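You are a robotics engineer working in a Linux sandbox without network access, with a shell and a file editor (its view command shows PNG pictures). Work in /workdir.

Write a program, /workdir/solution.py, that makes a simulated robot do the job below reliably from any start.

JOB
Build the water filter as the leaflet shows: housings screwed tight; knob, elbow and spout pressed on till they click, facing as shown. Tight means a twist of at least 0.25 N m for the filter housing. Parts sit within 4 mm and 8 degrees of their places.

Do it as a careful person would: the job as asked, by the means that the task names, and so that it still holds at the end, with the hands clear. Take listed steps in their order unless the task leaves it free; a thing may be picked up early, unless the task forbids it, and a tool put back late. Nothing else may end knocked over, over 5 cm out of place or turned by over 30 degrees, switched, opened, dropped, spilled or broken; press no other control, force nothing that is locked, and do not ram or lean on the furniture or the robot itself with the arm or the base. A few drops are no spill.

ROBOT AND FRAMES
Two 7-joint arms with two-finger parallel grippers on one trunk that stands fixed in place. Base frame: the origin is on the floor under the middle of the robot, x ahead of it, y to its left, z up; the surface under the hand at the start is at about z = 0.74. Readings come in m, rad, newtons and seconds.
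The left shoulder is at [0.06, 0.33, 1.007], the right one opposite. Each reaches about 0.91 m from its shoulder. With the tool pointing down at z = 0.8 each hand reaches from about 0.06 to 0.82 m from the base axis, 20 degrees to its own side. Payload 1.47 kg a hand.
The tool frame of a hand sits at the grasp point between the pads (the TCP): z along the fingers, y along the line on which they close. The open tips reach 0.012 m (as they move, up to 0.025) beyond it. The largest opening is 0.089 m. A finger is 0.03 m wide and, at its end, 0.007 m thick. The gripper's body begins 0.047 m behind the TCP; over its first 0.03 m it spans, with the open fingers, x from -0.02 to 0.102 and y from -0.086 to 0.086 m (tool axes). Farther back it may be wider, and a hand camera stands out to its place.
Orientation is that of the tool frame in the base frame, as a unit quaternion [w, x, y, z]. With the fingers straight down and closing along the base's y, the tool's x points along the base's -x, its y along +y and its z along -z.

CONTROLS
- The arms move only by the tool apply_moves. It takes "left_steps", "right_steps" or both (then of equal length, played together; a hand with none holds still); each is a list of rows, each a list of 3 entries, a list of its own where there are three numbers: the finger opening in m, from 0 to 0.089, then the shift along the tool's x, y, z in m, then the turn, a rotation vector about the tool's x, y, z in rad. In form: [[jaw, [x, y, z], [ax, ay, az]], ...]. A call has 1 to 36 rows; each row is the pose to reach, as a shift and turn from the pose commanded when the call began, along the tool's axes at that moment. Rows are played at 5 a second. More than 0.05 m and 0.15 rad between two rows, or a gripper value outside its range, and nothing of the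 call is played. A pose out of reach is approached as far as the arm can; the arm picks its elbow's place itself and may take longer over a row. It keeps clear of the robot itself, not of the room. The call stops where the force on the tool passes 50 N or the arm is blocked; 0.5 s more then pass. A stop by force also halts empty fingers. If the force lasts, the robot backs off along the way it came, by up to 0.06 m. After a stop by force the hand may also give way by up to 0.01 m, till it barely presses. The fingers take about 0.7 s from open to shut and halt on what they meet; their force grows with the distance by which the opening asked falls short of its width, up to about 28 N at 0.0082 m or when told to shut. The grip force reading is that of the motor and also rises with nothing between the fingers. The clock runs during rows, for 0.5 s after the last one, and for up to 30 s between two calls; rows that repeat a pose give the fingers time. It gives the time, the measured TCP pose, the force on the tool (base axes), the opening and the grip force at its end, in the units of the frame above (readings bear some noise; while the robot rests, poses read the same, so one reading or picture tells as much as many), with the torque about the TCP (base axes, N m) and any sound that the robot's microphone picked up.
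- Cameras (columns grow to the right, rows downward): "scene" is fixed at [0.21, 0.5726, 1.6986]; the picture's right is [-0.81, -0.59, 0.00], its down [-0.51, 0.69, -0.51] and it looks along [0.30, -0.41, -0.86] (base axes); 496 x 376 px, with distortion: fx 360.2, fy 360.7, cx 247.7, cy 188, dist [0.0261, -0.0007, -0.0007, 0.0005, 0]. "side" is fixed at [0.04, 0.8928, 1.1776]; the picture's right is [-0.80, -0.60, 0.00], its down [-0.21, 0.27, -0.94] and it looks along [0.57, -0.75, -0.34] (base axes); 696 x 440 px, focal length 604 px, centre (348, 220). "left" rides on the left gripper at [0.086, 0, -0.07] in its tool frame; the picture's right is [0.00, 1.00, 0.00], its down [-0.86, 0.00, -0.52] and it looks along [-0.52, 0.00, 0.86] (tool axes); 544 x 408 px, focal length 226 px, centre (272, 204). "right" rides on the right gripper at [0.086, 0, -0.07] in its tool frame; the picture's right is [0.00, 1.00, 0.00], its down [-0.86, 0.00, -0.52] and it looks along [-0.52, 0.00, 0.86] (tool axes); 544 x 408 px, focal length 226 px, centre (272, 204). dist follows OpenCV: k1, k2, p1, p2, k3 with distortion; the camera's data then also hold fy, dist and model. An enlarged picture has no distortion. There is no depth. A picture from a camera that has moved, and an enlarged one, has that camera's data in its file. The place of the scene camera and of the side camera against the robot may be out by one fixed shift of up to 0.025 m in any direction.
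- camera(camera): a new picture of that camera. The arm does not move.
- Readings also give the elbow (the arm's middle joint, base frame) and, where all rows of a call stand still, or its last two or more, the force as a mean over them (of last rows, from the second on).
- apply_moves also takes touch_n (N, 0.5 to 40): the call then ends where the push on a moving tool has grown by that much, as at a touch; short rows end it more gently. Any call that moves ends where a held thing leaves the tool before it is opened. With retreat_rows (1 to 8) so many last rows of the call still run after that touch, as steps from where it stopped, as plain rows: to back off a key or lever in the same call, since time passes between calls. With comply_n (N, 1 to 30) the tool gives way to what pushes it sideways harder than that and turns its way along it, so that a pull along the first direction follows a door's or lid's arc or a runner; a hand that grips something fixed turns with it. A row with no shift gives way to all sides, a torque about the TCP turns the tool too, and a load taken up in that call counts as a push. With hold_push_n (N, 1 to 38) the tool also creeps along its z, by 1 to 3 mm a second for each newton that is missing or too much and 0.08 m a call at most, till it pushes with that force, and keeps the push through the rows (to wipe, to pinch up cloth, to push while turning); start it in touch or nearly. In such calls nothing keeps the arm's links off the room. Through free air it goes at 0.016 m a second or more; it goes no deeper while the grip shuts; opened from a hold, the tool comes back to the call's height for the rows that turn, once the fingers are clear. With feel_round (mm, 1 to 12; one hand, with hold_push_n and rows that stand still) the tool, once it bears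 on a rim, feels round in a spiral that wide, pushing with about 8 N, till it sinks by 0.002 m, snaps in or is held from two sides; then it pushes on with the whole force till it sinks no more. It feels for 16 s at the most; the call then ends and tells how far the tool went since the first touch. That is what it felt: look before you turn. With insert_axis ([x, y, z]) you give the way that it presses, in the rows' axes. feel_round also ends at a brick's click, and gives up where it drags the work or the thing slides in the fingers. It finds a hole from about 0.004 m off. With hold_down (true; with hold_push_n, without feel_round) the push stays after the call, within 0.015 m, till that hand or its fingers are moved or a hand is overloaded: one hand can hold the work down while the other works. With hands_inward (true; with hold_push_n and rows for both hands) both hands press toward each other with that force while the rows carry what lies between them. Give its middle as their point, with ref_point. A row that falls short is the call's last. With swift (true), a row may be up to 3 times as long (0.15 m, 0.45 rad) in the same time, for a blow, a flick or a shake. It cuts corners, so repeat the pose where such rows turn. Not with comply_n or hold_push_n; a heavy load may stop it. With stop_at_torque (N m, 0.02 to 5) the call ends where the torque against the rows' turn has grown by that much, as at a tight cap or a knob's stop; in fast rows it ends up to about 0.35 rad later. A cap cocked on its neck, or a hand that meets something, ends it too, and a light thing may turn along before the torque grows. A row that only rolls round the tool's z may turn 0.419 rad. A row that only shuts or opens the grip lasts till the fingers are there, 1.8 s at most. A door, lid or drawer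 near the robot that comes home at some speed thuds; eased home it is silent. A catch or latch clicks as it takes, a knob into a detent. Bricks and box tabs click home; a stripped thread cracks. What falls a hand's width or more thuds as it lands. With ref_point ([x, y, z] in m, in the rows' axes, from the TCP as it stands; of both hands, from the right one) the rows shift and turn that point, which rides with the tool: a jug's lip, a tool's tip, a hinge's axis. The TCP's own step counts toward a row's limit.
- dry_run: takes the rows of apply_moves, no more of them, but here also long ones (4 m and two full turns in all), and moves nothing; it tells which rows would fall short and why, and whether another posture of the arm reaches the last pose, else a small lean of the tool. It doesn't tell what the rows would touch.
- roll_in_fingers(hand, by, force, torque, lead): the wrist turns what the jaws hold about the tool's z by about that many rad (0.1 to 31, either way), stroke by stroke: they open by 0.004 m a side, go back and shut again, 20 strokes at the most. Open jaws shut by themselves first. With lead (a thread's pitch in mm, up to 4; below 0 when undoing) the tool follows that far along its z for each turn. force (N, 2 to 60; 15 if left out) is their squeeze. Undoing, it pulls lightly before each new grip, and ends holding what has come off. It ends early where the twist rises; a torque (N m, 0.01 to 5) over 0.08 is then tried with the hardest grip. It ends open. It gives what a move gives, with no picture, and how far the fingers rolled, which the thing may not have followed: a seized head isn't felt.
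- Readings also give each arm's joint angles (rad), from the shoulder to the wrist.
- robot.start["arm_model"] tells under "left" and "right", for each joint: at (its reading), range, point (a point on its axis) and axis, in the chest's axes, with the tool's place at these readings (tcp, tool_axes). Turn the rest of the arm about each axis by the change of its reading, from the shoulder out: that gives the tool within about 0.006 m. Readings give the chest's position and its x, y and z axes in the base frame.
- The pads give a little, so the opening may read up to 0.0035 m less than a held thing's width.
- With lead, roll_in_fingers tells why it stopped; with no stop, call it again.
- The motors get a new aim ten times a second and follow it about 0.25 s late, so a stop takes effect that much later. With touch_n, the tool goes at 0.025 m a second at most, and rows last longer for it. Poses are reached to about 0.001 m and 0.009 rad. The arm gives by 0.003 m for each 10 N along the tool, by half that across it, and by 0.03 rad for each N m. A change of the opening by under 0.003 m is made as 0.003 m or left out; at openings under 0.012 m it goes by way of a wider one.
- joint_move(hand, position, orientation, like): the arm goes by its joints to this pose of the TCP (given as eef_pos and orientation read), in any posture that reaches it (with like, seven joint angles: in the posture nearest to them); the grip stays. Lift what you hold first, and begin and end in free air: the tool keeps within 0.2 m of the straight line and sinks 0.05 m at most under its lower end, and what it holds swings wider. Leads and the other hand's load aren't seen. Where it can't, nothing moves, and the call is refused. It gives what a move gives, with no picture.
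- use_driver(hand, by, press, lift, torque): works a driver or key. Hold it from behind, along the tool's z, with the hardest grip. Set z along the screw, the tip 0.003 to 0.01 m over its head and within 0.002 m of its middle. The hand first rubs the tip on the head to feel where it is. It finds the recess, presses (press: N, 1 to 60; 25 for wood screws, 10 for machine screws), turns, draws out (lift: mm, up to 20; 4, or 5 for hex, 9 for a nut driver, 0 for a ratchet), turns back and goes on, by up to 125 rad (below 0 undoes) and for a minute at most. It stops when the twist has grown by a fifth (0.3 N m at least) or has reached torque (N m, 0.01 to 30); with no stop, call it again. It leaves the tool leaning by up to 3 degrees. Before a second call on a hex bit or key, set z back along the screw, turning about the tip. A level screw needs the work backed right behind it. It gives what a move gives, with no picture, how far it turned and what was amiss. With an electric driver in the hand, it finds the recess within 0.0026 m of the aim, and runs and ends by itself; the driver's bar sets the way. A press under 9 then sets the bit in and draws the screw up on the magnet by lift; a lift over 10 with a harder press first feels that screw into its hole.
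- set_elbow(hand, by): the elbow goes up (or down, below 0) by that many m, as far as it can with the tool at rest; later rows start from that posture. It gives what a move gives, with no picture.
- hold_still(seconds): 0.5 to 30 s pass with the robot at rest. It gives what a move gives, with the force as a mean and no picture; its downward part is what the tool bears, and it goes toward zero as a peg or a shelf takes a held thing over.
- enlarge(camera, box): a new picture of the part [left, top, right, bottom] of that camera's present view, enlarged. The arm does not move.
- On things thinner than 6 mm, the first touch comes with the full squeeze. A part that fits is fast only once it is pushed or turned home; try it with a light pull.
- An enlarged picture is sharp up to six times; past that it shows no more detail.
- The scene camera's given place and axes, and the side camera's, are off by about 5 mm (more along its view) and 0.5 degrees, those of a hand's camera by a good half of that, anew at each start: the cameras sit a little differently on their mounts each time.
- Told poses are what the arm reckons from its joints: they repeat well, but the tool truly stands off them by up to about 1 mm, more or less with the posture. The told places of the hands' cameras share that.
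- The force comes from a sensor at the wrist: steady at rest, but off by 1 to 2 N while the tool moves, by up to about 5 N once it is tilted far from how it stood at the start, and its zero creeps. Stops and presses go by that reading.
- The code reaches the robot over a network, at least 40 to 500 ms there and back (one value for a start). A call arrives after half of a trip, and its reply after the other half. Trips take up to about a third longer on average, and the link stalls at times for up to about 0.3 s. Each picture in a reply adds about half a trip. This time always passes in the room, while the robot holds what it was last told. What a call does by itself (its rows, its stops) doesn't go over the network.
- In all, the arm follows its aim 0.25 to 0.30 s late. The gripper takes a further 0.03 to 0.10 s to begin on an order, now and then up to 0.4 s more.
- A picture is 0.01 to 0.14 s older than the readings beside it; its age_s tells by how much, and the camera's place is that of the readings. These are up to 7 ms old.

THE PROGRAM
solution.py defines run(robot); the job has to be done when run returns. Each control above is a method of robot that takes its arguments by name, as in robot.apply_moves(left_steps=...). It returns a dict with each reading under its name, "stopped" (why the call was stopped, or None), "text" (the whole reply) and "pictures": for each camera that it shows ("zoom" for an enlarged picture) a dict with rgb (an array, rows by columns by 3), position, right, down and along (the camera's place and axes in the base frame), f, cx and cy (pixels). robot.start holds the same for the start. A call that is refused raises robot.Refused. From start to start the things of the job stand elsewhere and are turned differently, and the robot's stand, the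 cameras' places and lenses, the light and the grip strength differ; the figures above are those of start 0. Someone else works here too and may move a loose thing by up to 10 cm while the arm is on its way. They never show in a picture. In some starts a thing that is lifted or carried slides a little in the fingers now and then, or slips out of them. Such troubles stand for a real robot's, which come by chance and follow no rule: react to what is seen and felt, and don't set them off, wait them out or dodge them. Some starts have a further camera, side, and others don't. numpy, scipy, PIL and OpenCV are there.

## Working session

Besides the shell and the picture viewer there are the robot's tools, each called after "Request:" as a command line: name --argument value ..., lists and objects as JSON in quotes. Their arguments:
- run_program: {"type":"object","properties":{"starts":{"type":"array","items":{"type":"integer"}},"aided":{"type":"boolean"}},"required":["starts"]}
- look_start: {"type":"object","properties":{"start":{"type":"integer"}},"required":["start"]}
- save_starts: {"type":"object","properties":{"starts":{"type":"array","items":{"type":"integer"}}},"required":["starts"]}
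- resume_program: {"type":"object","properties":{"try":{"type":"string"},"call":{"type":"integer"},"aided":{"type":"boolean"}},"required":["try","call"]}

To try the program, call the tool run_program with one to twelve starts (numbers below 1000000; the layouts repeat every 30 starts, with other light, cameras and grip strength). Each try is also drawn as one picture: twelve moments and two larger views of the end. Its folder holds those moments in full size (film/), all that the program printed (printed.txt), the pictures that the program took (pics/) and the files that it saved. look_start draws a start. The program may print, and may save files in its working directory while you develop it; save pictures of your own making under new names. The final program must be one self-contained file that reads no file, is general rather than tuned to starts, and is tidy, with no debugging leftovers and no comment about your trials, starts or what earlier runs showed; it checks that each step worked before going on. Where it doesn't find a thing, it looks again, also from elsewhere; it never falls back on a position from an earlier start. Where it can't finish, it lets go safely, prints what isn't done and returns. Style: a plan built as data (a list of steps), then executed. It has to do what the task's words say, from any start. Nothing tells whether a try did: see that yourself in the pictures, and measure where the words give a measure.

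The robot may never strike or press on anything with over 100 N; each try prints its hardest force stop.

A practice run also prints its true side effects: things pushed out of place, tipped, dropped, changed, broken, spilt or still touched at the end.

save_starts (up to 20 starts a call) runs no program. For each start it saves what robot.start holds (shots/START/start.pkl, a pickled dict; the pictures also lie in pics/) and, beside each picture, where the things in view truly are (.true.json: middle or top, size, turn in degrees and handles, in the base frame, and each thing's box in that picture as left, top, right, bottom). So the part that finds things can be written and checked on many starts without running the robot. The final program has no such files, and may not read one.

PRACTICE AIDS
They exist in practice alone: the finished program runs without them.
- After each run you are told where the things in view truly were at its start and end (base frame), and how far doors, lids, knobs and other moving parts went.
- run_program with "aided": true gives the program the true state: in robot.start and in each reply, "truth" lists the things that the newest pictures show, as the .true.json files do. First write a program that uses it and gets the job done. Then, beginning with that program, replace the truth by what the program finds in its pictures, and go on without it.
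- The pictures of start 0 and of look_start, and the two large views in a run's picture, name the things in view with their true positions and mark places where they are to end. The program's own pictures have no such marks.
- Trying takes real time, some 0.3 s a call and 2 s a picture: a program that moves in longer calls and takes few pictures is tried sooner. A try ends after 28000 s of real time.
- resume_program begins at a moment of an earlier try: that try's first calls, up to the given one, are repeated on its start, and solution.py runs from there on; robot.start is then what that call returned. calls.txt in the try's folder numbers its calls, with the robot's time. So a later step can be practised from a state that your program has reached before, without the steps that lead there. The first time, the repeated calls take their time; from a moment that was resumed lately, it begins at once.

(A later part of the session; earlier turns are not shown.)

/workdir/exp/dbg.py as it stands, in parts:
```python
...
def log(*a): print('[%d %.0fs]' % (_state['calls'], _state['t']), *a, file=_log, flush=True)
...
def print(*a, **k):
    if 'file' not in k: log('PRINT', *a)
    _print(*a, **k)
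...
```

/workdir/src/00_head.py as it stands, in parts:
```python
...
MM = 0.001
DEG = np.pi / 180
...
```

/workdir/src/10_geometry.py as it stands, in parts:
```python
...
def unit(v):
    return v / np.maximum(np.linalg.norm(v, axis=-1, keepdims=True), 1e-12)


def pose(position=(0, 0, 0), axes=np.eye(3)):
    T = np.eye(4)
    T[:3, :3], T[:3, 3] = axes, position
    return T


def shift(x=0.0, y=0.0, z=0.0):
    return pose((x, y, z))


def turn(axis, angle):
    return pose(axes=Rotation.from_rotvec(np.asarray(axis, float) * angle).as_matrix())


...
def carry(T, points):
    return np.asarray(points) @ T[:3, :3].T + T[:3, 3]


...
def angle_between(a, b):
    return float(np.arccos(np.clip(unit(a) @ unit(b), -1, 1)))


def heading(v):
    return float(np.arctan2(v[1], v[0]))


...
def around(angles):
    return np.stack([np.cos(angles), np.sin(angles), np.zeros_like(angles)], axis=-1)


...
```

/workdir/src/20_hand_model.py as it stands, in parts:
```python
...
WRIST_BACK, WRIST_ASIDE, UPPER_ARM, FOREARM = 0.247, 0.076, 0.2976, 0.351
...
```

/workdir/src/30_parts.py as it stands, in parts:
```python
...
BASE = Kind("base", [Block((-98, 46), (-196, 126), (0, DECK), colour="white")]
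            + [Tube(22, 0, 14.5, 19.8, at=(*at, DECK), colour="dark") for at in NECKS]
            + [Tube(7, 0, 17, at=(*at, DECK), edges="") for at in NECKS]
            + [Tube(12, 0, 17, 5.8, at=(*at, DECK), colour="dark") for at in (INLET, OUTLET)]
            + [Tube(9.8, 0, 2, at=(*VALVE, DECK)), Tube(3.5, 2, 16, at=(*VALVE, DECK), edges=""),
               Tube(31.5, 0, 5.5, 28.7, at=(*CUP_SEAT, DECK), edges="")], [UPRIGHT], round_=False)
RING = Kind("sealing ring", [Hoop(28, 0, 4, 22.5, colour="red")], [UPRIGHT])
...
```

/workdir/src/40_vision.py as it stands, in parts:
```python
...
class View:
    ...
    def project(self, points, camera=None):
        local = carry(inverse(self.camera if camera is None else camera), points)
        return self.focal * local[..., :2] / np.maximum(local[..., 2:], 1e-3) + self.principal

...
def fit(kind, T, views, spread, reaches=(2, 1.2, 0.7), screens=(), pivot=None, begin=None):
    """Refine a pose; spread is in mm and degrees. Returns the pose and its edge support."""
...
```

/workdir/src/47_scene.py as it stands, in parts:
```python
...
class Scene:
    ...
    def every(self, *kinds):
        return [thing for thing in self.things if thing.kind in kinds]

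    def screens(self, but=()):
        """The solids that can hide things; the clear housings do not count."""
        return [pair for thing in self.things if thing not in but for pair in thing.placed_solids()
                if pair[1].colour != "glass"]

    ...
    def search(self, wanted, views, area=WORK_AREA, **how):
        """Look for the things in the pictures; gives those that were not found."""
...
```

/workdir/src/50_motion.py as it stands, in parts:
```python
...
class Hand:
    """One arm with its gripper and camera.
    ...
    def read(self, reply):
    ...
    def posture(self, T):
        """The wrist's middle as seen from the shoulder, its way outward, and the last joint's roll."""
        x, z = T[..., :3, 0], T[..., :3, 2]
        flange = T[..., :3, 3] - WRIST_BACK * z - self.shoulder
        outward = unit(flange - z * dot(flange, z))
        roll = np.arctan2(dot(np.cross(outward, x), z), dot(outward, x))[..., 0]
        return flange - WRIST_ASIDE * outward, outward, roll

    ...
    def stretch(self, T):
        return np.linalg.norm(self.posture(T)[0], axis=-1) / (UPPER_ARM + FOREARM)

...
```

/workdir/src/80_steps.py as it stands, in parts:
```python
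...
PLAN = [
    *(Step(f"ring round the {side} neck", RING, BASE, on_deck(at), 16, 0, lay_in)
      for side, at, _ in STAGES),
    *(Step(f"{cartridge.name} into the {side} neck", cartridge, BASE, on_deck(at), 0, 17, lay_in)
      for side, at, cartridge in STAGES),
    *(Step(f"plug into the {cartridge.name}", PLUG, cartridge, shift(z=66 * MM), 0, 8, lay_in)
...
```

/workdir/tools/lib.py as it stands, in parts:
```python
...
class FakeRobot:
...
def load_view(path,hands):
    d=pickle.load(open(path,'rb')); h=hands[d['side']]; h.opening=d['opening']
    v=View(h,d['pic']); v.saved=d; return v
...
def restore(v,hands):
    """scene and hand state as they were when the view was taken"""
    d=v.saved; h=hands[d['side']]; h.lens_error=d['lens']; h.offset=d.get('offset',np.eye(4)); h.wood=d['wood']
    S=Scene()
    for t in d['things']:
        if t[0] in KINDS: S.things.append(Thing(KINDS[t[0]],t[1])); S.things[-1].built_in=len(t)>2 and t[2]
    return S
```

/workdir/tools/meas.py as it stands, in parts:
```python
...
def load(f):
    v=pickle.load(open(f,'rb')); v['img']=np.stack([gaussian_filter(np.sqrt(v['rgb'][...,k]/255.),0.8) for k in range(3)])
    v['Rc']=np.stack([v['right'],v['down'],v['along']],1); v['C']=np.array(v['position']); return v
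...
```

View /tmp/m.png

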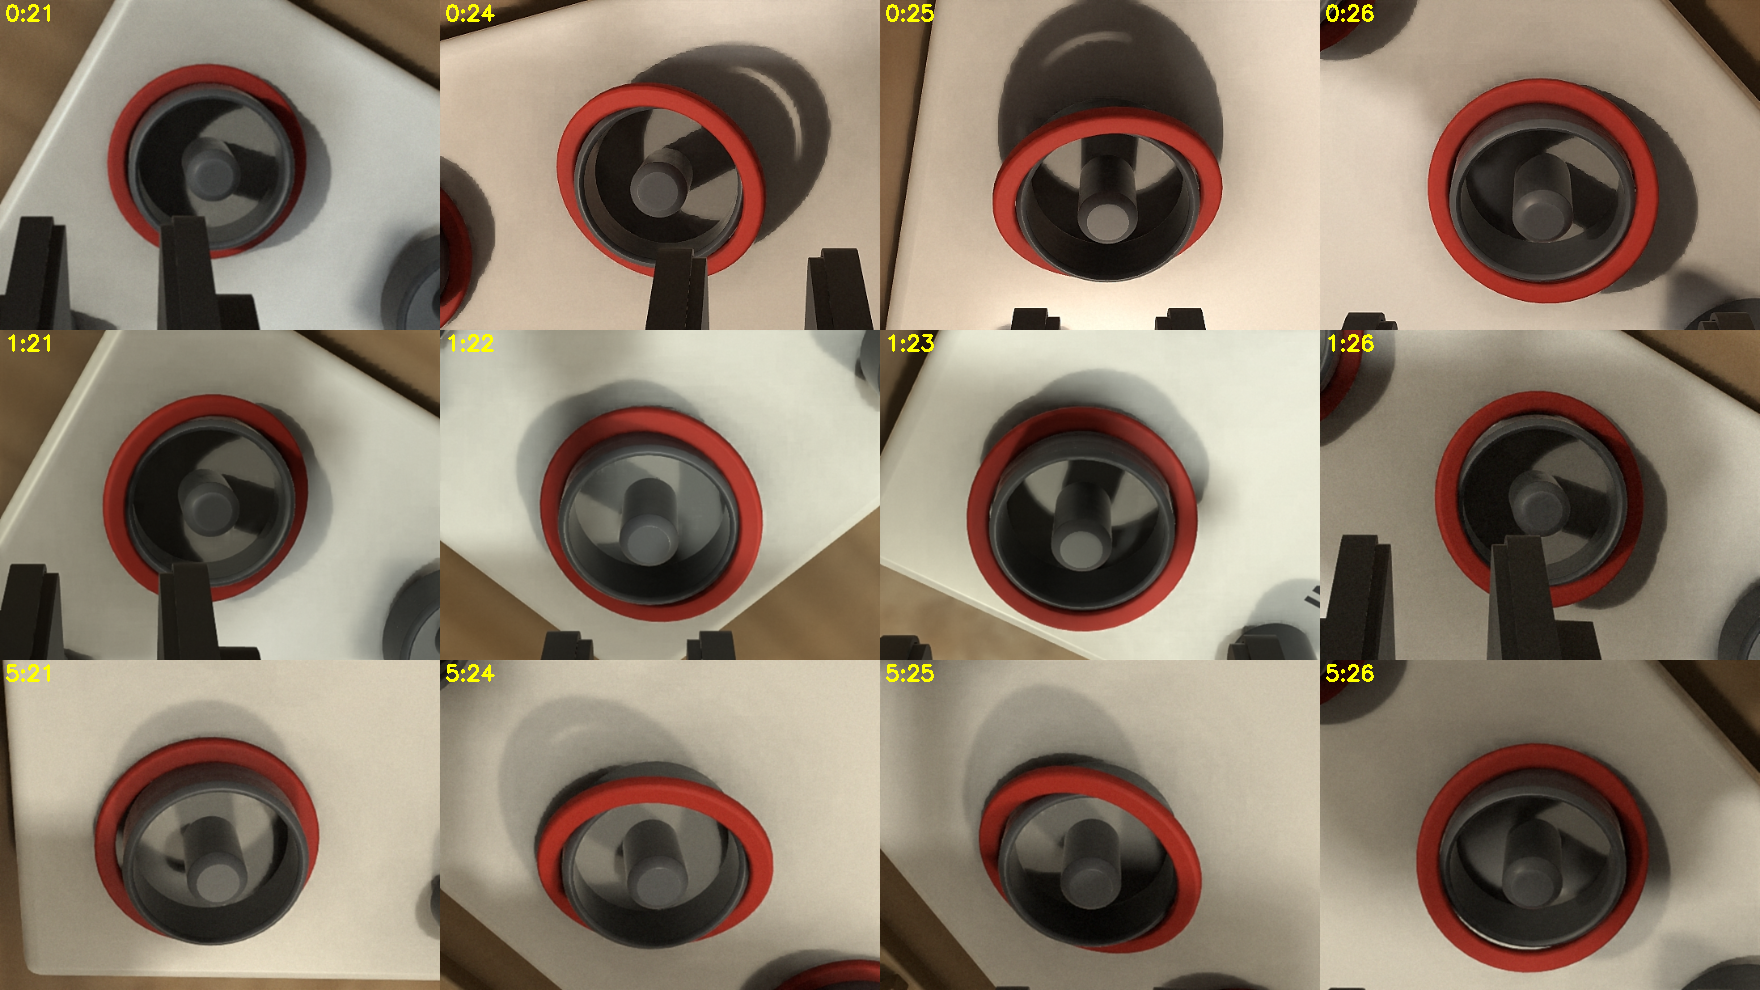

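```bash
cd /workdir; cat > /tmp/m.py <<'E'
exec(open('/workdir/tools/lib.py').read())
import re
def ring_on_neck(seat, view, screens):
    tries=[seat]+[seat @ shift(z=10*MM) @ turn(around(np.array(a)), 18*DEG) @ shift(z=-2*MM) for a in np.arange(8)*np.pi/4]
    return [fit(RING,T,[view],(1.5,1.5,0,0,0,0) if T is seat else (1.5,1.5,1,6,6,0),(3,2,1.2,0.7),screens) for T in tries]
ims=[]
for n in (0,1,2,4,5,7):
    hands={s:Hand(FakeRobot(n),s) for s in ('left','right')}
    for l in open(f'runs/016_start{n}/log.txt'):
        if 'RING' not in l: continue
        k=int(re.search(r' v(\d+)',l).group(1))
        v=load_view(f'runs/016_start{n}/v{k:03d}.pkl',hands); S=restore(v,hands); base=S.every(BASE)[0]
        seats=[base.pose@s.seat for s in PLAN[:3]]
        seat=min(seats,key=lambda T: np.linalg.norm(v.project(T[:3,3])-v.size/2))
        r=ring_on_neck(seat,v,S.screens(S.every(RING)))
        T,s=max(r[1:],key=lambda x:x[1])
        good=[int(heading(-T_[:3,2])/DEG) for T_,s_ in r[1:] if s_>s-0.05]
        print(n,k,'flat %.2f tilted %.2f'%(r[0][1],s),'tilt %.0f'%(angle_between(T[:3,2],Z)/DEG),good,((carry(T,RING.centre)-seat[:3,3])/MM).round(1),l.split('truth')[1].strip())
E
python3 /tmp/m.py; sed -n '/TAKE/,/PRINT/p' runs/016_start0/log.txt | awk '/\[10[89]|\[11[0-9]/' | cut -c1-220
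```

```text
0 21 flat 0.98 tilted 0.75 tilt 10 [156, 161, -57, -38, 30] [ 0.5  0.4 10.4] [-0.4  0.2  2. ] 0
0 24 flat 0.36 tilted 1.00 tilt 21 [-56, -56] [-0.6  0.9 12.1] [-1.5  1.2 12. ] 21
0 25 flat 0.32 tilted 0.98 tilt 17 [-55] [-0.4  0.1 11.3] [-0.5  0.2 11. ] 17
0 26 flat 0.68 tilted 0.98 tilt 15 [-110, -103, -102] [-0.1  0.4  9.7] [-0.5  0.2 10. ] 14
1 21 flat 0.54 tilted 1.00 tilt 13 [108, 108, 109, 106, 107] [0.2 0.5 9.4] [-1.1  0.5 10. ] 14
1 22 flat 0.60 tilted 0.96 tilt 14 [105, 105, 104] [-0.  -0.1  9.9] [-1.1  0.5 10. ] 14
1 23 flat 0.74 tilted 0.98 tilt 14 [121, 122, 124] [0.2 0.2 9.4] [-1.1  0.5 10. ] 14
1 26 flat 0.63 tilted 0.93 tilt 19 [163, 164, 165] [ 1.4 -0.  10.4] [-0.1  0.5 11. ] 19
1 27 flat 0.99 tilted 0.60 tilt 11 [75, 146, -86, -19, 59] [-0.4 -1.   9.8] [-2.1  1.5  2. ] 0
1 30 flat 0.31 tilted 0.98 tilt 21 [59, 59] [-0.9 -1.5 10.8] [-2.  -0.5 12. ] 22
1 31 flat 0.71 tilted 0.99 tilt 18 [64, 63] [-1.  -0.6 10.2] [-1.  -0.5 11. ] 18
1 32 flat 0.75 tilted 0.99 tilt 14 [87, 87, 84] [-0.5 -0.3  9.7] [-1.   0.5 10. ] 14
2 25 flat 0.94 tilted 0.74 tilt 11 [126, 156, -49, -38] [ 0.4  0.9 10.5] [-0.1  1.3  2. ] 0
2 28 flat 0.87 tilted 0.71 tilt 10 [144, 147, -13] [ 0.3  1.9 10.3] [0.2 2.3 2. ] 0
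2 31 flat 0.40 tilted 0.67 tilt 21 [-86, -83] [ 0.4 -0.5 10.6] [-2.6  2.3 12. ] 21
2 32 flat 1.00 tilted 0.60 tilt 21 [78, -174, -134] [0.  0.1 9.3] [1.4 0.3 2. ] 0
4 21 flat 0.95 tilted 0.61 tilt 20 [80, -46] [ 1.1 -1.1  9.7] [1.6 0.7 2. ] 0
4 24 flat 0.88 tilted 0.64 tilt 20 [96, 122, -69, -24, -1] [-0.8 -0.4  9.5] [1.4 0.7 2. ] 0
4 27 flat 0.99 tilted 0.66 tilt 20 [179, -18] [ 0.1 -0.7 10.2] [-0.7  0.7  2. ] 0
5 21 flat 0.98 tilted 0.57 tilt 19 [67, 129, -126, -84] [-0.1 -0.   9.5] [1.4 1.5 2. ] 0
5 24 flat 0.40 tilted 1.00 tilt 20 [-152] [ 0.7  0.3 11.3] [ 1.4  0.5 12. ] 21
5 25 flat 0.49 tilted 0.97 tilt 21 [-178] [ 0.8  0.2 11.3] [ 1.4  0.5 12. ] 21
5 26 flat 0.73 tilted 0.98 tilt 18 [-165, -164, -163] [ 0.8  0.4 10.4] [ 1.4  0.5 11. ] 18
5 29 flat 0.94 tilted 0.71 tilt 16 [5, 13] [ 0.4 -1.  10. ] [ 1.3 -0.5  2. ] 0
7 21 flat 0.98 tilted 0.58 tilt 16 [128, 143, 69] [-0.4  0.2  9.7] [-0.8  2.   2. ] 0
7 24 flat 0.57 tilted 0.99 tilt 20 [43] [-1.1 -1.1 11. ] [-1.7 -0.  11. ] 20
7 25 flat 0.48 tilted 0.99 tilt 18 [35] [-0.4 -0.5 10.4] [-0.7  1.  10. ] 18
7 26 flat 0.97 tilted 0.62 tilt 22 [-167, -140, -105, 5] [ 1.5  2.1 10.6] [0.3 1.  2. ] 0
7 29 flat 0.48 tilted 0.96 tilt 21 [-150, -150] [ 1.8  1.4 11.5] [ 1.5  2.  12. ] 22
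7 30 flat 0.39 tilted 0.62 tilt 19 [-175] [-0.6 -0.5 10.4] [ 0.5  1.  12. ] 20
7 31 flat 0.67 tilted 0.98 tilt 17 [174, 175] [ 0.2  0.7 10.9] [ 0.5  1.  11. ] 16
[108 190s] RING smooth v26 sup 0.63 [-0.9 -0.6] truth [-0.5  0.2 10. ] 14
[108 190s] TAKE [ 0.705 -0.06   0.762] sealing ring r c2.1 g0.4 w6 p20 [yaw-154 lean19>yaw120 lean19] to [ 0.593 -0.002  0.788]
[109 193s]   . r [ 0.7049 -0.0878  0.856 ] w18.9 F [-0.5  0.6  0.2] J3 0.3 J7 0.0 
[110 194s]   . r [ 0.7048 -0.0875  0.8563] w18.9 F [-0.1  0.3  0.1] J3 0.3 J7 0.0 
[111 194s] locate v27 sealing ring  sup 1.00 col 0.81 moved [-0.1  0.4  0. ] [0. 0. 0.] TRUTH-est [-0.3 -0.3  0. ] tilt 0 yaw -94.0
[112 195s]   . r [ 0.7054 -0.0871  0.8565] w18.9 F [0.3 0.4 0.4] J3 0.3 J7 0.0 
[113 199s]   . r [ 0.716  -0.0816  0.791 ] w18.9 F [0.  0.4 0.4] J3 0.2 J7 0.1 
[114 200s]   . r [ 0.7167 -0.081   0.7872] w18.9 F [0.2 0.5 0.3] J3 0.2 J7 0.1 
[115 202s]   . r [ 0.7165 -0.0824  0.7862] w18.9 F [0.1 0.5 0.3] J3 0.2 J7 0.1 
[116 203s]   . r [ 0.7171 -0.0817  0.7856] w18.9 F [0.2 0.4 0.2] J3 0.2 J7 0.0 
[117 204s]   . r [ 0.7171 -0.0817  0.7857] w0.0 F [0.  0.5 0.2] J3 0.2 J7 0.1 
[118 205s]   . r [ 0.7171 -0.0817  0.7857] w18.9 F [-0.1  0.5  0.3] J3 0.2 J7 0.1 
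[118 205s] PRINT the sealing ring did not come between the fingers
```

```bash
cd /workdir; for n in 0 1 2 4 5 7; do echo == $n; grep TAKE runs/016_start$n/log.txt | grep spout | head -1 | cut -c1-160; grep -E "PULL" runs/016_start$n/log.txt | sed 's/.*PULL//' | tr '\n' '|' | tr -s ' '; echo; done; echo; sed -n '/PULL final/,$p' runs/016_start1/log.txt | cut -c1-230; tail -8 runs/016_start5/log.txt | cut -c1-200
```

```text
== 0
[120 208s] TAKE [ 0.592 -0.27   0.831] spout r c5.9 g0.0 w9 p-50 [yaw94 lean50>yaw90 lean50] to [ 0.601 -0.08   0.787]
 plain 1 [ 0.2 0. -0.6]| plain 12 [-0.1 0.2 -0.5]| twist 32 [-0.4 -0.2 -1.1]| rock 16 [-0.4 0.5 -0.7]| shake 16 [-0.3 -0.3 -1.6]| plain 1 [ 0. -0.5 -0.6]| plain 12 [ 0. -0.3 -1. ]| twist 32 [ 0. -0.4 -0.8]| rock 16 [-0.3 0. -0.9]| shake 16 [ 0. 0. -0.7]| final [ 0.2 -0.2 -0.8]|
== 1
[153 280s] TAKE [ 0.59  -0.379  0.831] spout r c5.9 g0.0 w9 p-50 [yaw101 lean50>yaw89 lean50] to [ 0.601 -0.181  0.787]
 plain 1 [ 0.3 -0.1 -0.8]| plain 12 [-0.6 0.2 -0.9]| twist 32 [-0.8 0. -1. ]| rock 16 [ 0. -0.3 -0.6]| shake 16 [-0.2 -0.1 -1.9]| plain 1 [ 0. 0.4 -0.8]| plain 12 [ 0.2 -0.3 -1. ]| twist 32 [ 0.2 -0.1 -0.5]| rock 16 [ 0.4 -0.3 -1.9]| shake 16 [ 0. -0.1 -1.2]| final [-0.3 0. -0.5]|
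== 2
[128 229s] TAKE [ 0.662 -0.187  0.831] spout r c6.0 g0.0 w9 p-50 [yaw96 lean50>yaw89 lean50] to [0.649 0.019 0.787]
 plain 1 [ 0.1 0. -1.1]| plain 12 [-0.3 -0.1 -0.6]| twist 32 [-0.3 0.3 -0.6]| rock 16 [-0.4 -0.1 -0.9]| shake 16 [ 0.3 0.1 -0.7]| plain 1 [-0.5 -0.2 -0.4]| plain 12 [ 0. -0.2 -0.6]| twist 32 [-0.5 0.7 -1.1]| rock 16 [-0.1 0.2 -0.6]| shake 16 [ 0.3 -0.4 -0.4]| final [-1.3 -1.1 -2.1]|
== 4
[108 211s] TAKE [ 0.585 -0.338  0.831] spout r c6.0 g0.0 w9 p-50 [yaw90 lean50>yaw90 lean50] to [ 0.6   -0.131  0.787]
 plain 1 [ 0. -0.1 -1. ]| plain 12 [-0.1 0. -0.9]| twist 32 [-0.8 -0.1 -1.1]| rock 16 [-0.5 -0.2 -0.6]| shake 16 [-0.2 0.2 -1.3]| plain 1 [ 0. -0.1 -1. ]| plain 12 [-0.5 0.3 -0.8]| twist 32 [ 0.1 0. -0.6]| rock 16 [ 0.3 0.3 -1.3]| shake 16 [-0.3 0.1 -0.9]| final [-0.1 0. -0.8]|
== 5
[126 230s] TAKE [ 0.626 -0.235  0.831] spout r c6.2 g0.0 w9 p-50 [yaw90 lean50>yaw90 lean50] to [ 0.6   -0.031  0.787]
 plain 1 [ 0.1 -0.1 -0.8]| plain 12 [-0.1 0.5 -1. ]| twist 32 [ 0.3 0.6 -0.7]| rock 16 [-0.7 0.1 -0.7]| shake 16 [-0.6 0. -0.7]| plain 1 [-0.4 0.1 -0.6]| plain 12 [-0.5 -0.1 -0.9]| twist 32 [-0.8 0.1 -1. ]| rock 16 [ 0.2 -0.1 -1.2]| shake 16 [-0.4 0. -0.5]|
== 7
[153 273s] TAKE [ 0.618 -0.297  0.831] spout r c6.0 g0.0 w9 p-50 [yaw86 lean50>yaw89 lean50] to [ 0.6   -0.081  0.787]
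 plain 1 [-0.1 0.1 -0.7]| plain 12 [-0.5 0. -0.7]| twist 32 [-0.4 -0.4 -0.9]| rock 16 [0. 0. 0.1]| shake 16 [-0.5 -0.2 -0.7]| plain 1 [-0.2 0. -0.7]| plain 12 [ 0.3 0.3 -0.6]| twist 32 [-0.3 -0.1 -0.5]| rock 16 [ 0. 0.3 -0.7]| shake 16 [-0.3 -0.1 -0.6]| final [-0.4 0.1 -0.8]|

[303 584s] PULL final [-0.3  0.  -0.5]
[304 585s]   . r [ 0.6162 -0.3927  0.8647] w9.7 F [-0.5  0.3 -0.7] J3 0.8 J7 1.1 
[305 587s]   . r [ 0.6006 -0.1998  0.8888] w9.7 F [-0.8  0.8 -0.5] J3 1.0 J7 1.3 
[306 588s]   . r [ 0.6008 -0.1999  0.8886] w9.7 F [-0.7  0.2 -0.9] J3 1.0 J7 1.3 
[307 588s] locate v44 spout HELD sup 0.72 col 0.26 moved [-0.1  9.7  0.2] [2.1 0.  0. ] 
[307 588s] held v44 spout True moved [-6.4 -0.   7.7] [ 0.  -2.1 -0.2] 
[308 590s]   . r [ 0.6009 -0.2101  0.8896] w9.7 F [-0.6  0.7 -0.9] J3 1.0 J7 1.3 
[309 592s]   . r [ 0.6006 -0.2101  0.8905] w9.7 F [-0.5  0.8 -0.8] J3 1.0 J7 1.3 
[310 593s]   . r [ 0.6018 -0.2095  0.8904] w9.7 F [-0.4  0.5 -0.8] J3 1.0 J7 1.3 
[311 596s]   . r [ 0.6011 -0.2098  0.8695] w9.7 F [-0.7  0.5 -0.8] J3 1.0 J7 1.3 
[312 597s]   . r [ 0.6014 -0.2094  0.8661] w9.7 F [-0.8  0.4  0.3] J3 1.0 J7 1.3 stopped in row 5 (right hand): TOUCH; the commanded pose now lies on the row's line, as fa
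[313 614s]   . r [ 0.604  -0.2109  0.8496] w9.7 F [-0.8  0.   0.1] J3 0.9 J7 1.3 stopped in row 2 (right hand): it sank and bears again, or is held from two sides; the com the right tool went since the first touch: [0.0022, -0.001
[313 614s] LOWERED spout True [ 2.8 -1.1 -1.5]
[314 615s]   . r [ 0.604  -0.2111  0.8496] w9.7 F [-1.4  0.2  2.4] J3 0.9 J7 1.3 
[315 616s]   . r [ 0.6041 -0.2112  0.8495] w9.7 F [-1.9 -0.3  4.7] J3 0.9 J7 1.3 
[316 618s]   . r [ 0.6042 -0.2112  0.8495] w9.7 F [-3.1 -0.3  6.9] J3 0.9 J7 1.3 
[317 618s]   . r [ 0.6044 -0.2112  0.8495] w9.7 F [-3.4 -0.8  8.7] J3 0.9 J7 1.3 
[318 620s]   . r [ 0.6049 -0.2112  0.8495] w9.7 F [-4.5 -1.4 12.8] J3 0.9 J7 1.3 
[319 620s]   . r [ 0.6049 -0.2113  0.8495] w9.7 F [-4.1 -0.8 14. ] J3 0.9 J7 1.3 
[320 622s]   . r [ 0.6053 -0.2111  0.8495] w9.7 F [-5.4 -2.4 17.3] J3 0.9 J7 1.3 
[321 622s]   . r [ 0.6052 -0.2112  0.8494] w9.7 F [-4.9 -2.4 18.4] J3 0.9 J7 1.3 
[322 624s]   . r [ 0.6053 -0.2112  0.8494] w9.7 F [-5.5 -2.7 20. ] J3 0.9 J7 1.3 
[323 624s]   . r [ 0.6055 -0.2107  0.8491] w9.7 F [-5.9 -2.5 23.7] J3 0.9 J7 1.3 
[324 626s]   . r [ 0.6058 -0.2102  0.8488] w10.1 F [-6.9 -1.6 25.6] J3 0.9 J7 1.3 
[325 627s]   . r [ 0.6058 -0.21    0.8481] w10.1 F [-6.7 -1.4 25.9] J3 0.9 J7 1.3 
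[326 628s]   . r [ 0.6057 -0.2098  0.8477] w10.1 F [-7.  -0.9 26.7] J3 0.9 J7 1.3 
[327 629s]   . r [ 0.606  -0.2115  0.8452] w9.7 F [-6.7 -2.9 25.3] J3 0.9 J7 1.3 
[328 630s]   . r [ 0.6059 -0.2115  0.8451] w9.7 F [-6.3 -2.7 27.3] J3 0.9 J7 1.2 
[329 631s]   . r [ 0.6063 -0.2114  0.845 ] w10.1 F [-8.2 -3.8 29.8] J3 0.9 J7 1.3 
[330 632s]   . r [ 0.6061 -0.212   0.8446] w9.7 F [-8.  -4.  30.8] J3 0.9 J7 1.2 
[331 633s]   . r [ 0.6062 -0.2122  0.8443] w9.7 F [-8.6 -4.6 33. ] J3 0.9 J7 1.2 
[332 634s]   . r [ 0.6044 -0.2126  0.8441] w9.7 F [ 0.8 -1.3  0.6] J3 0.9 J7 1.3 
[333 636s]   . r [ 0.6032 -0.2105  0.844 ] w18.4 F [-0.8  1.  -1.7] J3 0.9 J7 1.3 
[334 638s]   . r [ 0.6039 -0.2551  0.9443] w18.4 F [-0.4  0.5  0.2] J3 1.0 J7 1.3 
[264 482s] PULL shake 16 [-0.4  0.  -0.5]
[265 484s]   . r [ 0.6378 -0.2537  0.8274] w9.7 F [-0.5 -0.4 -1.9] J3 0.2 J7 1.0 
[266 485s]   . r [ 0.6378 -0.2537  0.8275] w18.5 F [-0.4 -0.3 -1.4] J3 0.2 J7 1.0 
[267 487s]   . r [ 0.644  -0.2988  0.9272] w18.5 F [-0.4 -0.5 -1.3] J3 0.2 J7 1.1 
[267 487s] TAKE [ 0.603 -0.239  0.83 ] spout r c6.2 g0.0 w9 p-50 [yaw96 lean48>yaw90 lean50] to [ 0.6   -0.031  0.787]
[268 489s]   . r [ 0.6432 -0.2988  0.9277] w25.5 F [-0.3 -0.3 -1.5] J3 0.2 J7 1.1 
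[269 490s]   . r [ 0.6432 -0.2988  0.9276] w25.5 F [-0.2 -0.4 -1.6] J3 0.2 J7 1.1 
[270 490s] locate v40 spout  sup 0.37 col 0.55 moved [-4.   3.3  0. ] [ 0.  -0.   2.2] 
```

```bash
cd /workdir; cat > /tmp/m.py <<'E'
import re,numpy as np
for n in (0,1,2,4,5,7):
    L=open(f'runs/016_start{n}/log.txt').read().split('\n'); out=[]
    F=lambda l: np.array(re.search(r'F \[([^\]]*)\]',l).group(1).split(),float)
    for i,l in enumerate(L):
        if 'PULL' in l:
            c=[x for x in L[:i] if '  . ' in x]
            j=max(k for k,x in enumerate(c) if ' w25' in x)
            out.append('%s %.1f/%.1f'%(l.split()[3][:2],(F(c[-1])-F(c[j]))[2],(F(c[j+2])-F(c[j]))[2]))
    print(n,' | '.join(out))
E
python3 /tmp/m.py; for n in 0 4 7; do grep -B3 "heard: snap" runs/016_start$n/log.txt | cut -c1-130;  grep LOWERED runs/016_start$n/log.txt | tail -1; done; grep -h "held v.*spout" runs/016_start*/log.txt
```

```text
[286 508s]   . r [ 0.6032 -0.1019  0.8483] w9.6 F [-2.8 -0.3  7.8] J3 0.4 J7 1.0 
[287 509s]   . r [ 0.6033 -0.1018  0.8478] w9.6 F [-3.2 -0.4  9.3] J3 0.4 J7 1.0 
[288 510s]   . r [ 0.6035 -0.1017  0.8478] w9.6 F [-4.1 -0.9 11.6] J3 0.4 J7 1.0 
[289 511s]   . r [ 0.6006 -0.1006  0.8467] w9.9 F [-10.1  -1.6  13.1] J3 0.4 J7 1.0  heard: snap
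[283 505s] LOWERED spout True [ 2.2 -1.3  0.3]
[273 533s]   . r [ 0.5997 -0.1507  0.848 ] w9.5 F [-0.7 -0.4 10. ] J3 0.3 J7 0.9 
[274 534s]   . r [ 0.5999 -0.1507  0.848 ] w9.5 F [-0.9  0.5 11.6] J3 0.3 J7 0.9 
[275 535s]   . r [ 0.6    -0.1505  0.848 ] w9.5 F [-1.3 -0.5 13.5] J3 0.3 J7 0.9 
[276 536s]   . r [ 0.5996 -0.1492  0.847 ] w9.5 F [-2.6  1.2 13.8] J3 0.3 J7 0.9  heard: snap
[269 529s] LOWERED spout True [0.3 0.6 0.8]
[317 577s]   . r [ 0.6034 -0.1034  0.8489] w9.7 F [-1.9 -0.4  5.5] J3 0.6 J7 1.1 
[318 578s]   . r [ 0.6036 -0.1033  0.8487] w9.7 F [-3.  -1.1  8.7] J3 0.6 J7 1.1 
[319 578s]   . r [ 0.6038 -0.1031  0.8484] w9.7 F [-3.7 -1.2 10.2] J3 0.6 J7 1.1 
[320 579s]   . r [ 0.6013 -0.1014  0.8472] w10.1 F [-7.  -0.1 10.8] J3 0.6 J7 1.1  heard: snap
[315 575s] LOWERED spout True [ 2.6 -3.3  0.5]
[279 491s] held v39 spout True moved [-0.8  0.6  1. ] [ 0.   3.8 -0.9] 
[307 588s] held v44 spout True moved [-6.4 -0.   7.7] [ 0.  -2.1 -0.2] 
[265 519s] held v39 spout True moved [-2.6 -0.6  0.7] [0.  2.5 0.4] 
[310 559s] held v43 spout True moved [-0.5  0.5  0.8] [ 0.   3.3 -0.7] Traceback (most recent call last):
  File "/tmp/m.py", line 8, in <module>
    j=max(k for k,x in enumerate(c) if ' w25' in x)
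ValueError: max() iterable argument is empty
```

```bash
cd /workdir; sed -i "s/if ' w25' in x)/if float(re.search(r' w([-0-9.]+)',x).group(1))>15)/; s/if 'PULL' in l/if '] PULL' in l/" /tmp/m.py; python3 /tmp/m.py;  grep -n -B12 -m1 "PULL" runs/016_start4/log.txt | cut -c1-140
```

```text
0 pl -0.7/-0.1 | pl -0.7/-0.2 | tw -1.0/0.1 | ro -0.6/0.1 | sh -0.7/0.9 | pl -0.6/0.0 | pl -1.0/0.0 | tw -0.9/-0.1 | ro -0.7/0.2 | sh -0.8/-0.1 | fi -0.7/0.1
1 pl -0.7/0.1 | pl -0.8/0.1 | tw -0.9/0.1 | ro -0.8/-0.2 | sh -2.1/-0.2 | pl -0.7/0.1 | pl -0.8/0.2 | tw -0.2/0.3 | ro -1.3/0.6 | sh -1.1/0.1 | fi -0.4/0.1
2 pl -1.0/0.1 | pl -0.8/-0.2 | tw -0.6/0.0 | ro -0.5/0.4 | sh -0.7/0.0 | pl -0.5/-0.1 | pl -0.4/0.2 | tw -0.7/0.4 | ro -0.6/0.0 | sh -0.3/0.1 | fi -1.0/1.1
4 pl -1.0/0.0 | pl -0.9/0.0 | tw -0.9/0.2 | ro -0.5/0.1 | sh -1.3/0.0 | pl -0.9/0.1 | pl -0.9/-0.1 | tw -0.6/0.0 | ro -0.9/0.4 | sh -1.0/-0.1 | fi -0.7/0.1
5 pl -0.8/0.0 | pl -1.0/0.0 | tw -0.6/0.1 | ro -0.7/0.0 | sh -0.7/0.0 | pl -0.6/0.0 | pl -0.8/0.1 | tw -0.6/0.4 | ro -0.8/0.4 | sh -0.7/-0.2
7 pl -0.7/0.0 | pl -0.7/0.0 | tw -1.0/-0.1 | ro 0.0/-0.1 | sh -0.7/0.0 | pl -0.8/-0.1 | pl -0.8/-0.2 | tw -0.5/0.0 | ro -0.7/0.0 | sh -0.6/0.0 | fi -0.6/0.2
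108-[108 211s] TAKE [ 0.585 -0.338  0.831] spout r c6.0 g0.0 w9 p-50 [yaw90 lean50>yaw90 lean50] to [ 0.6   -0.131  0.787]
109-[109 216s]   . r [ 0.6174 -0.4034  0.9303] w24.8 F [ 0.8 -0.6  1. ] J3 0.1 J7 0.9 
110-[110 216s]   . r [ 0.6167 -0.4026  0.9295] w24.8 F [ 0.4 -0.6  0.9] J3 0.1 J7 0.9 
111-[111 216s] locate v28 spout  sup 0.57 col 0.65 moved [ 0.8 -3.4  0. ] [0.  0.  6.1] 
112-[112 218s]   . r [ 0.6242 -0.402   0.9287] w24.8 F [ 0.3 -0.6  0.8] J3 0.1 J7 0.9 
113-[113 224s]   . r [ 0.6191 -0.3577  0.8327] w24.8 F [ 0.4 -0.7  0.9] J3 0.1 J7 0.8 
114-[114 225s]   . r [ 0.6195 -0.3557  0.8287] w24.8 F [ 0.3 -0.7  1. ] J3 0.1 J7 0.8 
115-[115 227s]   . r [ 0.6216 -0.3563  0.8278] w24.8 F [ 0.3 -0.4  1. ] J3 0.1 J7 0.8 
116-[116 228s]   . r [ 0.6216 -0.3563  0.8277] w9.5 F [ 0.3 -0.5  1. ] J3 0.1 J7 0.8 
117-[117 230s]   . r [ 0.6217 -0.3563  0.8278] w9.5 F [ 0.4 -0.5  1. ] J3 0.1 J7 0.8 
118-[118 231s]   . r [ 0.6215 -0.356   0.8379] w9.5 F [ 0.6 -0.9  0. ] J3 0.1 J7 0.8 
119-[119 233s]   . r [ 0.6218 -0.3563  0.8389] w9.5 F [ 0.4 -0.6  0. ] J3 0.1 J7 0.8 
120:[119 233s] PULL plain 1 [ 0.  -0.1 -1. ]
```

```bash
cd /workdir; grep -h -B6 -A12 "slipped" runs/015_start*/log.txt | cut -c1-260 | head -40; grep -h "PRINT" runs/015_start*/log.txt | sed 's/^[^P]*PRINT//' | sort | uniq -c; cat runs/015_start*/log.txt | grep -o "stopped in row [0-9]* ([a-z ]*): [^;]*" | sed 's/.*hand): //' | cut -c1-60 | sort | uniq -c
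```

```text
[449 1057s]   . r [ 0.6302 -0.2799  0.7677] w53.7 F [-0.5  1.1 -0.2] J3 0.3 J7 0.1 
[450 1058s]   . r [ 0.6293 -0.2803  0.7667] w53.7 F [-0.6  1.2 -0.3] J3 0.3 J7 0.1 
[451 1060s]   . r [ 0.6294 -0.2803  0.7667] w39.2 F [-0.6  0.9 -0.3] J3 0.3 J7 0.1 
[452 1061s]   . r [ 0.629  -0.2803  0.8015] w39.2 F [-0.5  1.2 -0.4] J3 0.4 J7 0.1 
[453 1064s]   . r [ 0.3803 -0.1154  0.825 ] w0.0 F [-0.5  1.4  0. ] J3 0.7 J7 -0.3 stopped in row 12 (right hand): the held thing left the tool; the commanded pose is now th
[454 1066s]   . r [ 0.3803 -0.1156  0.8251] w20.0 F [-0.6  1.1 -0.1] J3 0.7 J7 -0.3 
[454 1066s] PRINT elbow pressed into the inlet: the inlet elbow slipped out of the fingers
[455 1067s]   . r [ 0.3798 -0.1153  0.9005] w20.0 F [-0.8  1.3 -0.3] J3 0.6 J7 -0.4 
[456 1068s]   . l [0.3284 0.5191 1.0496] w60.7 F [ 0.2 -0.2 -0.8] J3 -0.2 J7 -1.7 
[457 1071s]   . r [ 0.3242 -0.1939  0.9809] w88.9 F [-1.   0.8  0. ] J3 0.0 J7 -2.1 
[459 1074s]   . r [ 0.481  -0.1135  0.9704] w88.9 F [-0.9  1.1  0.2] J3 -0.0 J7 -2.0 
[460 1074s] claim inlet elb 0.77 [0.339 0.008 0.748] z0.0 LEFT []
[460 1074s] TAKE [0.339 0.008 0.748] inlet elbow l c5.7 g0.0 w40 p60 [yaw150 lean29>yaw-170 lean59] to [0.569 0.284 0.775]
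[461 1078s]   . r [ 0.3304 -0.519   1.0501] w88.9 F [-0.9  1.2 -0.2] J3 -0.3 J7 -1.7 
[462 1081s]   . r [ 0.3297 -0.5199  1.0508] w88.9 F [-0.4  1.2  0.1] J3 0.0 J7 -1.8 
[463 1084s]   . l [0.3502 0.0009 0.8395] w53.9 F [ 0.3 -0.3 -1.1] J3 0.7 J7 0.4 
[464 1085s]   . l [0.3498 0.0012 0.8398] w53.9 F [ 0.4 -0.1 -1. ] J3 0.7 J7 0.4 
[465 1085s] locate v69 inlet elbow  sup 0.90 col 0.83 moved [-0.5  0.3  0. ] [ 0.   0.  -0.3] TRUTH-est [0.7 0.5 0.4] tilt 90 yaw -119.0
[466 1086s]   . l [0.3499 0.0012 0.8399] w53.9 F [ 0.4 -0.1 -1.1] J3 0.7 J7 0.4 
--
[625 1389s]   . r [ 0.7032 -0.1818  0.8916] w34.8 F [-0.7  1.2  0. ] J3 0.4 J7 0.3 
[626 1390s]   . r [ 0.7044 -0.1821  0.8904] w34.8 F [-0.9  1.1  0.1] J3 0.4 J7 0.3 
[627 1392s]   . r [ 0.7044 -0.182   0.8904] w9.7 F [-0.9  1.4  0.1] J3 0.4 J7 0.3 
[628 1393s]   . r [ 0.7032 -0.1819  0.9253] w9.7 F [-0.8  0.9 -1.5] J3 0.4 J7 0.3 
[629 1395s]   . r [0.6621 0.001  0.9498] w0.0 F [-0.5  0.8  0.1] J3 0.4 J7 0.7 stopped in row 6 (right hand): the held thing left the tool; the commanded pose is now the
[630 1396s]   . r [0.6618 0.0012 0.9499] w20.0 F [-0.5  1.1  0.5] J3 0.4 J7 0.7 
[630 1396s] PRINT spout pressed into the outlet: the spout slipped out of the fingers
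[631 1397s]   . r [0.6618 0.0012 0.9499] w20.0 F [-0.7  1.   0.4] J3 0.4 J7 0.7 
[632 1398s]   . l [0.3299 0.5203 1.05  ] w64.5 F [-0.1 -0.3 -0.9] J3 -0.0 J7 -1.8 
[633 1403s]   . r [ 0.3302 -0.5205  1.0504] w20.0 F [-0.5  1.3 -0.1] J3 -0.2 J7 -1.7 
[634 1406s]   . l [0.5566 0.0855 0.9807] w88.9 F [-0.4 -0.3 -0.7] J3 0.4 J7 -1.9 
[636 1408s]   . l [0.6549 0.0425 0.9719] w88.9 F [-0.6 -0.1 -0.9] J3 0.4 J7 -1.9 
--
[613 1467s]   . r [ 0.6228 -0.3378  0.8885] w34.3 F [ 0.4 -1.  -0.4] J3 0.4 J7 0.1 
[614 1469s]   . r [ 0.6228 -0.3378  0.8885] w9.5 F [ 0.4 -0.9 -0.3] J3 0.4 J7 0.1 
[615 1470s]   . r [ 0.6227 -0.3376  0.923 ] w9.5 F [ 0.5 -1.  -2.5] J3 0.4 J7 0.1 
[616 1472s]   . r [ 0.604  -0.1316  0.9626] w7.7 F [-0.6 -3.1  9.7] J3 0.4 J7 0.5 
[617 1473s]   . r [ 0.6033 -0.1314  0.9507] w0.0 F [ 1.  -0.7 -0.2] J3 0.4 J7 0.4 stopped in row 1 (right hand): the held thing left the tool; the commanded pose is now the
[618 1474s]   . r [ 0.6033 -0.1314  0.9507] w19.9 F [ 0.4 -1.1 -0.3] J3 0.4 J7 0.4 
[618 1474s] PRINT spout pressed into the outlet: the spout slipped out of the fingers
      1  Not done: ring round the left neck; ring round the middle neck; ring round the right neck; white cartridge into the left neck; black cartridge into the middle neck; blue cartridge into the right neck; plug into the white cartridge; plug into the black cartridge; plug into the blue cartridge; housing screwed onto the left neck; housing screwed onto the middle neck; housing screwed onto the right neck; knob pressed onto the valve; elbow pressed into the inlet; cup into its seat; grate onto the cup; spout pressed into the outlet
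      2  Not done: ring round the middle neck; ring round the right neck; white cartridge into the left neck; black cartridge into the middle neck; blue cartridge into the right neck; plug into the white cartridge; plug into the black cartridge; plug into the blue cartridge; housing screwed onto the left neck; housing screwed onto the middle neck; housing screwed onto the right neck; knob pressed onto the valve; elbow pressed into the inlet; cup into its seat; grate onto the cup; spout pressed into the outlet
      2  Not done: ring round the right neck; white cartridge into the left neck; black cartridge into the middle neck; blue cartridge into the right neck; plug into the white cartridge; plug into the black cartridge; plug into the blue cartridge; housing screwed onto the left neck; housing screwed onto the middle neck; housing screwed onto the right neck; knob pressed onto the valve; elbow pressed into the inlet; cup into its seat; grate onto the cup; spout pressed into the outlet
      1  cup into its seat: the drip cup does not go in
      1  elbow pressed into the inlet: the inlet elbow slipped out of the fingers
      1  elbow pressed into the inlet: the right hand met something
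      1  grate onto the cup: the left hand met something
      1  housing screwed onto the left neck: the filter housing is not where it was
      1  housing screwed onto the middle neck: the filter housing does not go in
      1  housing screwed onto the middle neck: the filter housing has turned in the fingers
      4  ring round the left neck: no hand can take the sealing ring there
      5  ring round the left neck: the sealing ring did not come between the fingers
      1  ring round the left neck: the sealing ring does not sit in its place
      5  ring round the middle neck: no hand can take the sealing ring there
      5  ring round the middle neck: the sealing ring did not come between the fingers
      7  ring round the middle neck: the sealing ring is not where it was
     13  ring round the right neck: no hand can take the sealing ring there
      1  ring round the right neck: the left hand met something
      2  ring round the right neck: the sealing ring did not come between the fingers
      1  ring round the right neck: the sealing ring has turned in the fingers
      1  spout pressed into the outlet: the spout did not click
      1  spout pressed into the outlet: the spout is not where it was
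      2  spout pressed into the outlet: the spout slipped out of the fingers
     82 TOUCH
      7 it sank and bears again, or is held from two sides
      3 the held thing left the tool
```

```bash
cd /workdir; grep -B1 SHORT runs/016_start1/log.txt | cut -c1-250 | head -12; grep -c SHORT runs/016_start*/log.txt;  grep -B1 SHORT runs/016_start2/log.txt | cut -c1-250 | head -6; python3 - <<'E'
import pickle
d=pickle.load(open('/workdir/shots/1/start.pkl','rb')); print(d['arm_model']['right'])
E
```

```text
[90 178s]   . r [ 0.7347 -0.0013  0.7891] w19.9 F [-0.3  0.2  0.2] J3 0.3 J7 0.1 
[90 178s] SHORT [-3.5  2.5  0.9] [ 0.26  0.99  0.29  1.21 -0.35  0.63  0.12] time: 177.9 left_eef_pos: [0.3302, 0.5201, 1.0502] left_orientation: [0.002, 0.82, -0.572, 0.001] left_wrist_force: [-0.2, -0.1, 0.0] left_wrist_torque: [0.01, -0.03, 0.0] l
[91 180s]   . r [ 0.7342 -0.0016  0.7847] w19.9 F [-0.5  0.2 -0.1] J3 0.3 J7 0.1 
[91 180s] SHORT [-2.4  3.2  1.3] [ 0.26  1.    0.29  1.21 -0.35  0.63  0.12] time: 179.5 left_eef_pos: [0.3301, 0.5201, 1.0503] left_orientation: [0.002, 0.82, -0.572, 0.001] left_wrist_force: [-0.1, -0.1, 0.1] left_mean force: [-0.18, -0.06, 0.09] l
--
[238 442s]   . r [ 0.6371 -0.4209  0.9274] w25.6 F [-0.3 -0.4 -0.1] J3 0.7 J7 1.1  right hand out of reach, approached as far as the arm can: row 2 (row 2: the arm is stretched; short by 0.005 m and 0.052 rad)
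[238 442s] SHORT [3.4 4.  0.5] [-0.51  1.31  0.69  0.29  0.06  2.13  1.06] time: 441.8 left_eef_pos: [0.33, 0.5203, 1.0503] left_orientation: [0.002, 0.82, -0.572, 0.001] left_wrist_force: [-0.1, 0.0, -0.1] left_wrist_torque: [0.0, -0.01, -0.01] left
--
[248 464s]   . r [ 0.6348 -0.4087  0.9074] w18.1 F [-1.  -0.2  0. ] J3 0.7 J7 1.0  right hand out of reach, approached as far as the arm can: row 7 (row 7: the arm is stretched; short by 0.009 m and 0.0 rad)
[248 464s] SHORT [ 5.7 -8.2 20.5] [-0.54  1.26  0.7   0.47  0.03  2.05  1.02] time: 463.5 left_eef_pos: [0.3301, 0.5202, 1.0503] left_orientation: [0.002, 0.82, -0.572, 0.001] left_wrist_force: [-0.1, 0.1, -0.1] left_wrist_torque: [-0.02, -0.01, -0.0
--
[249 465s]   . r [ 0.634  -0.4093  0.9088] w25.3 F [-1.  -0.2  0.2] J3 0.7 J7 1.0  right hand out of reach, approached as far as the arm can: row 1 (row 1: the arm is stretched; short by 0.022 m and 0.0 rad)
runs/016_start0/log.txt:0
runs/016_start1/log.txt:8
runs/016_start2/log.txt:3
runs/016_start4/log.txt:0
runs/016_start5/log.txt:0
runs/016_start7/log.txt:4
[165 296s]   . r [ 0.6971 -0.1936  0.827 ] w9.7 F [-0.6 -0.5  0. ] J3 0.3 J7 1.1  right hand out of reach, approached as far as the arm can: row 3 (row 3: the arm is stretched; short by 0.003 m and 0.087 rad)
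[165 296s] SHORT [-2.5 -1.4 11.4] [-0.13  1.39  0.32  0.42  0.46  1.75  1.12] time: 296.2 left_eef_pos: [0.3287, 0.5182, 1.0496] left_orientation: [-0.002, 0.82, -0.572, -0.001] left_wrist_force: [0.2, -0.1, 0.2] left_wrist_torque: [0.02, 0.05, 0.01]
--
[236 418s]   . r [ 0.6927 -0.2008  0.8327] w9.7 F [-0.3  0.3 -0.4] J3 0.6 J7 1.2  right hand out of reach, approached as far as the arm can: row 21 (row 21: the arm is stretched; short by 0.003 m and 0.0 rad)
[236 418s] SHORT [-3.  -0.9  5.4] [-0.18  1.41  0.57  0.39  0.22  1.78  1.15] time: 418.5 left_eef_pos: [0.3293, 0.5187, 1.0496] left_orientation: [-0.002, 0.82, -0.572, -0.001] left_wrist_force: [0.1, -0.1, 0.3] left_wrist_torque: [0.0, 0.02, 0.01] 
--
{'at': [1.44513, -0.40247, -0.90094, 2.17503, -0.33057, 1.2411, -2.44556], 'range': [[-3.05433, 3.05433], [-2.02458, 2.05949], [-3.05433, 3.05433], [-0.05236, 3.15905], [-3.05433, 3.05433], [-1.65806, 3.10669], [-3.05433, 3.05433]], 'point': [[0.06, -0.33, 0.0], [0.06, -0.33, 0.0], [0.0456, -0.4438, 0.2696], [0.0902, -0.4192, 0.2824], [0.3734, -0.2157, 0.2413], [0.3734, -0.2157, 0.2413], [0.4319, -0.167, 0.1444]], 'axis': [[0.0, 0.0, 1.0], [-0.9921, 0.1253, 0.0], [-0.0491, -0.3886, 0.9201], [-0.5256, 0.7934, 0.307], [0.7268, 0.6064, -0.3226], [-0.6407, 0.7678, -0.0003], [0.0012, 0.0006, -1.0]], 'slides': [False, False, False, False, False, False, False], 'tcp': [0.432, -0.1669, -0.0054], 'tool_axes': [[-1.0, 0.0006, -0.0012], [0.0006, 1.0, 0.0006], [0.0012, 0.0006, -1.0]]}
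```

```bash
cd /workdir; cat > /tmp/m.py <<'E'
exec(open('/workdir/tools/lib.py').read())
def fk(n,side,q):
    st=FakeRobot(n).start; m=st['arm_model'][side]; T=np.eye(4); pts=[]
    for a,p,ax,qq in zip(m['at'],m['point'],m['axis'],q):
        pts.append(carry(T,p)); T=T@pose(p)@turn(unit(np.array(ax)),qq-a)@pose(-np.array(p))
    C=pose(st['chest position'])
    return carry(C,np.array(pts)), C@T@pose(m['tcp'],np.array(m['tool_axes']).T)
for n,q in ((2,[-0.13,1.39,0.32,0.42,0.46,1.75,1.12]),(1,[-0.51,1.31,0.69,0.29,0.06,2.13,1.06]),(1,[0.26,0.99,0.29,1.21,-0.35,0.63,0.12])):
    P,T=fk(n,'right',q); h=Hand(FakeRobot(n),'right')
    print(P.round(3)); print(T.round(3)); print('model wrist',h.posture(T)[0]+h.shoulder,h.stretch(T),'true',np.linalg.norm(P[4]-P[0])/(UPPER_ARM+FOREARM))
E
python3 /tmp/m.py
```

```text
[[ 0.06  -0.33   1.007]
 [ 0.06  -0.33   1.007]
 [ 0.346 -0.367  1.06 ]
 [ 0.357 -0.352  1.011]
 [ 0.707 -0.376  1.008]
 [ 0.707 -0.376  1.008]
 [ 0.747 -0.299  0.92 ]]
[[ 0.27  -0.906 -0.326  0.698]
 [-0.583 -0.424  0.693 -0.195]
 [-0.766  0.003 -0.643  0.824]
 [ 0.     0.     0.     1.   ]]
model wrist [ 0.7066 -0.3814  1.0032] 0.9997468348586217 true 1.0002433665982615
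[[ 0.06  -0.33   1.007]
 [ 0.06  -0.33   1.007]
 [ 0.307 -0.468  1.082]
 [ 0.333 -0.444  1.043]
 [ 0.64  -0.599  1.116]
 [ 0.64  -0.599  1.116]
 [ 0.681 -0.527  1.024]]
[[ 0.262 -0.917 -0.302  0.636]
 [-0.599 -0.4    0.694 -0.423]
 [-0.757 -0.002 -0.653  0.926]
 [ 0.     0.     0.     1.   ]]
model wrist [ 0.6394 -0.5995  1.1153] 0.9990906776632074 true 0.9988679597199751
[[ 0.06  -0.33   1.007]
 [ 0.06  -0.33   1.007]
 [ 0.297 -0.267  1.168]
 [ 0.32  -0.246  1.125]
 [ 0.603 -0.083  0.997]
 [ 0.603 -0.083  0.997]
 [ 0.69  -0.025  0.932]]
[[ 0.819  0.486  0.306  0.736]
 [ 0.458 -0.874  0.163 -0.001]
 [ 0.347  0.007 -0.938  0.791]
 [ 0.     0.     0.     1.   ]]
model wrist [ 0.5963 -0.0715  0.9968] 0.9179906446219995 true 0.9200356299950705
```

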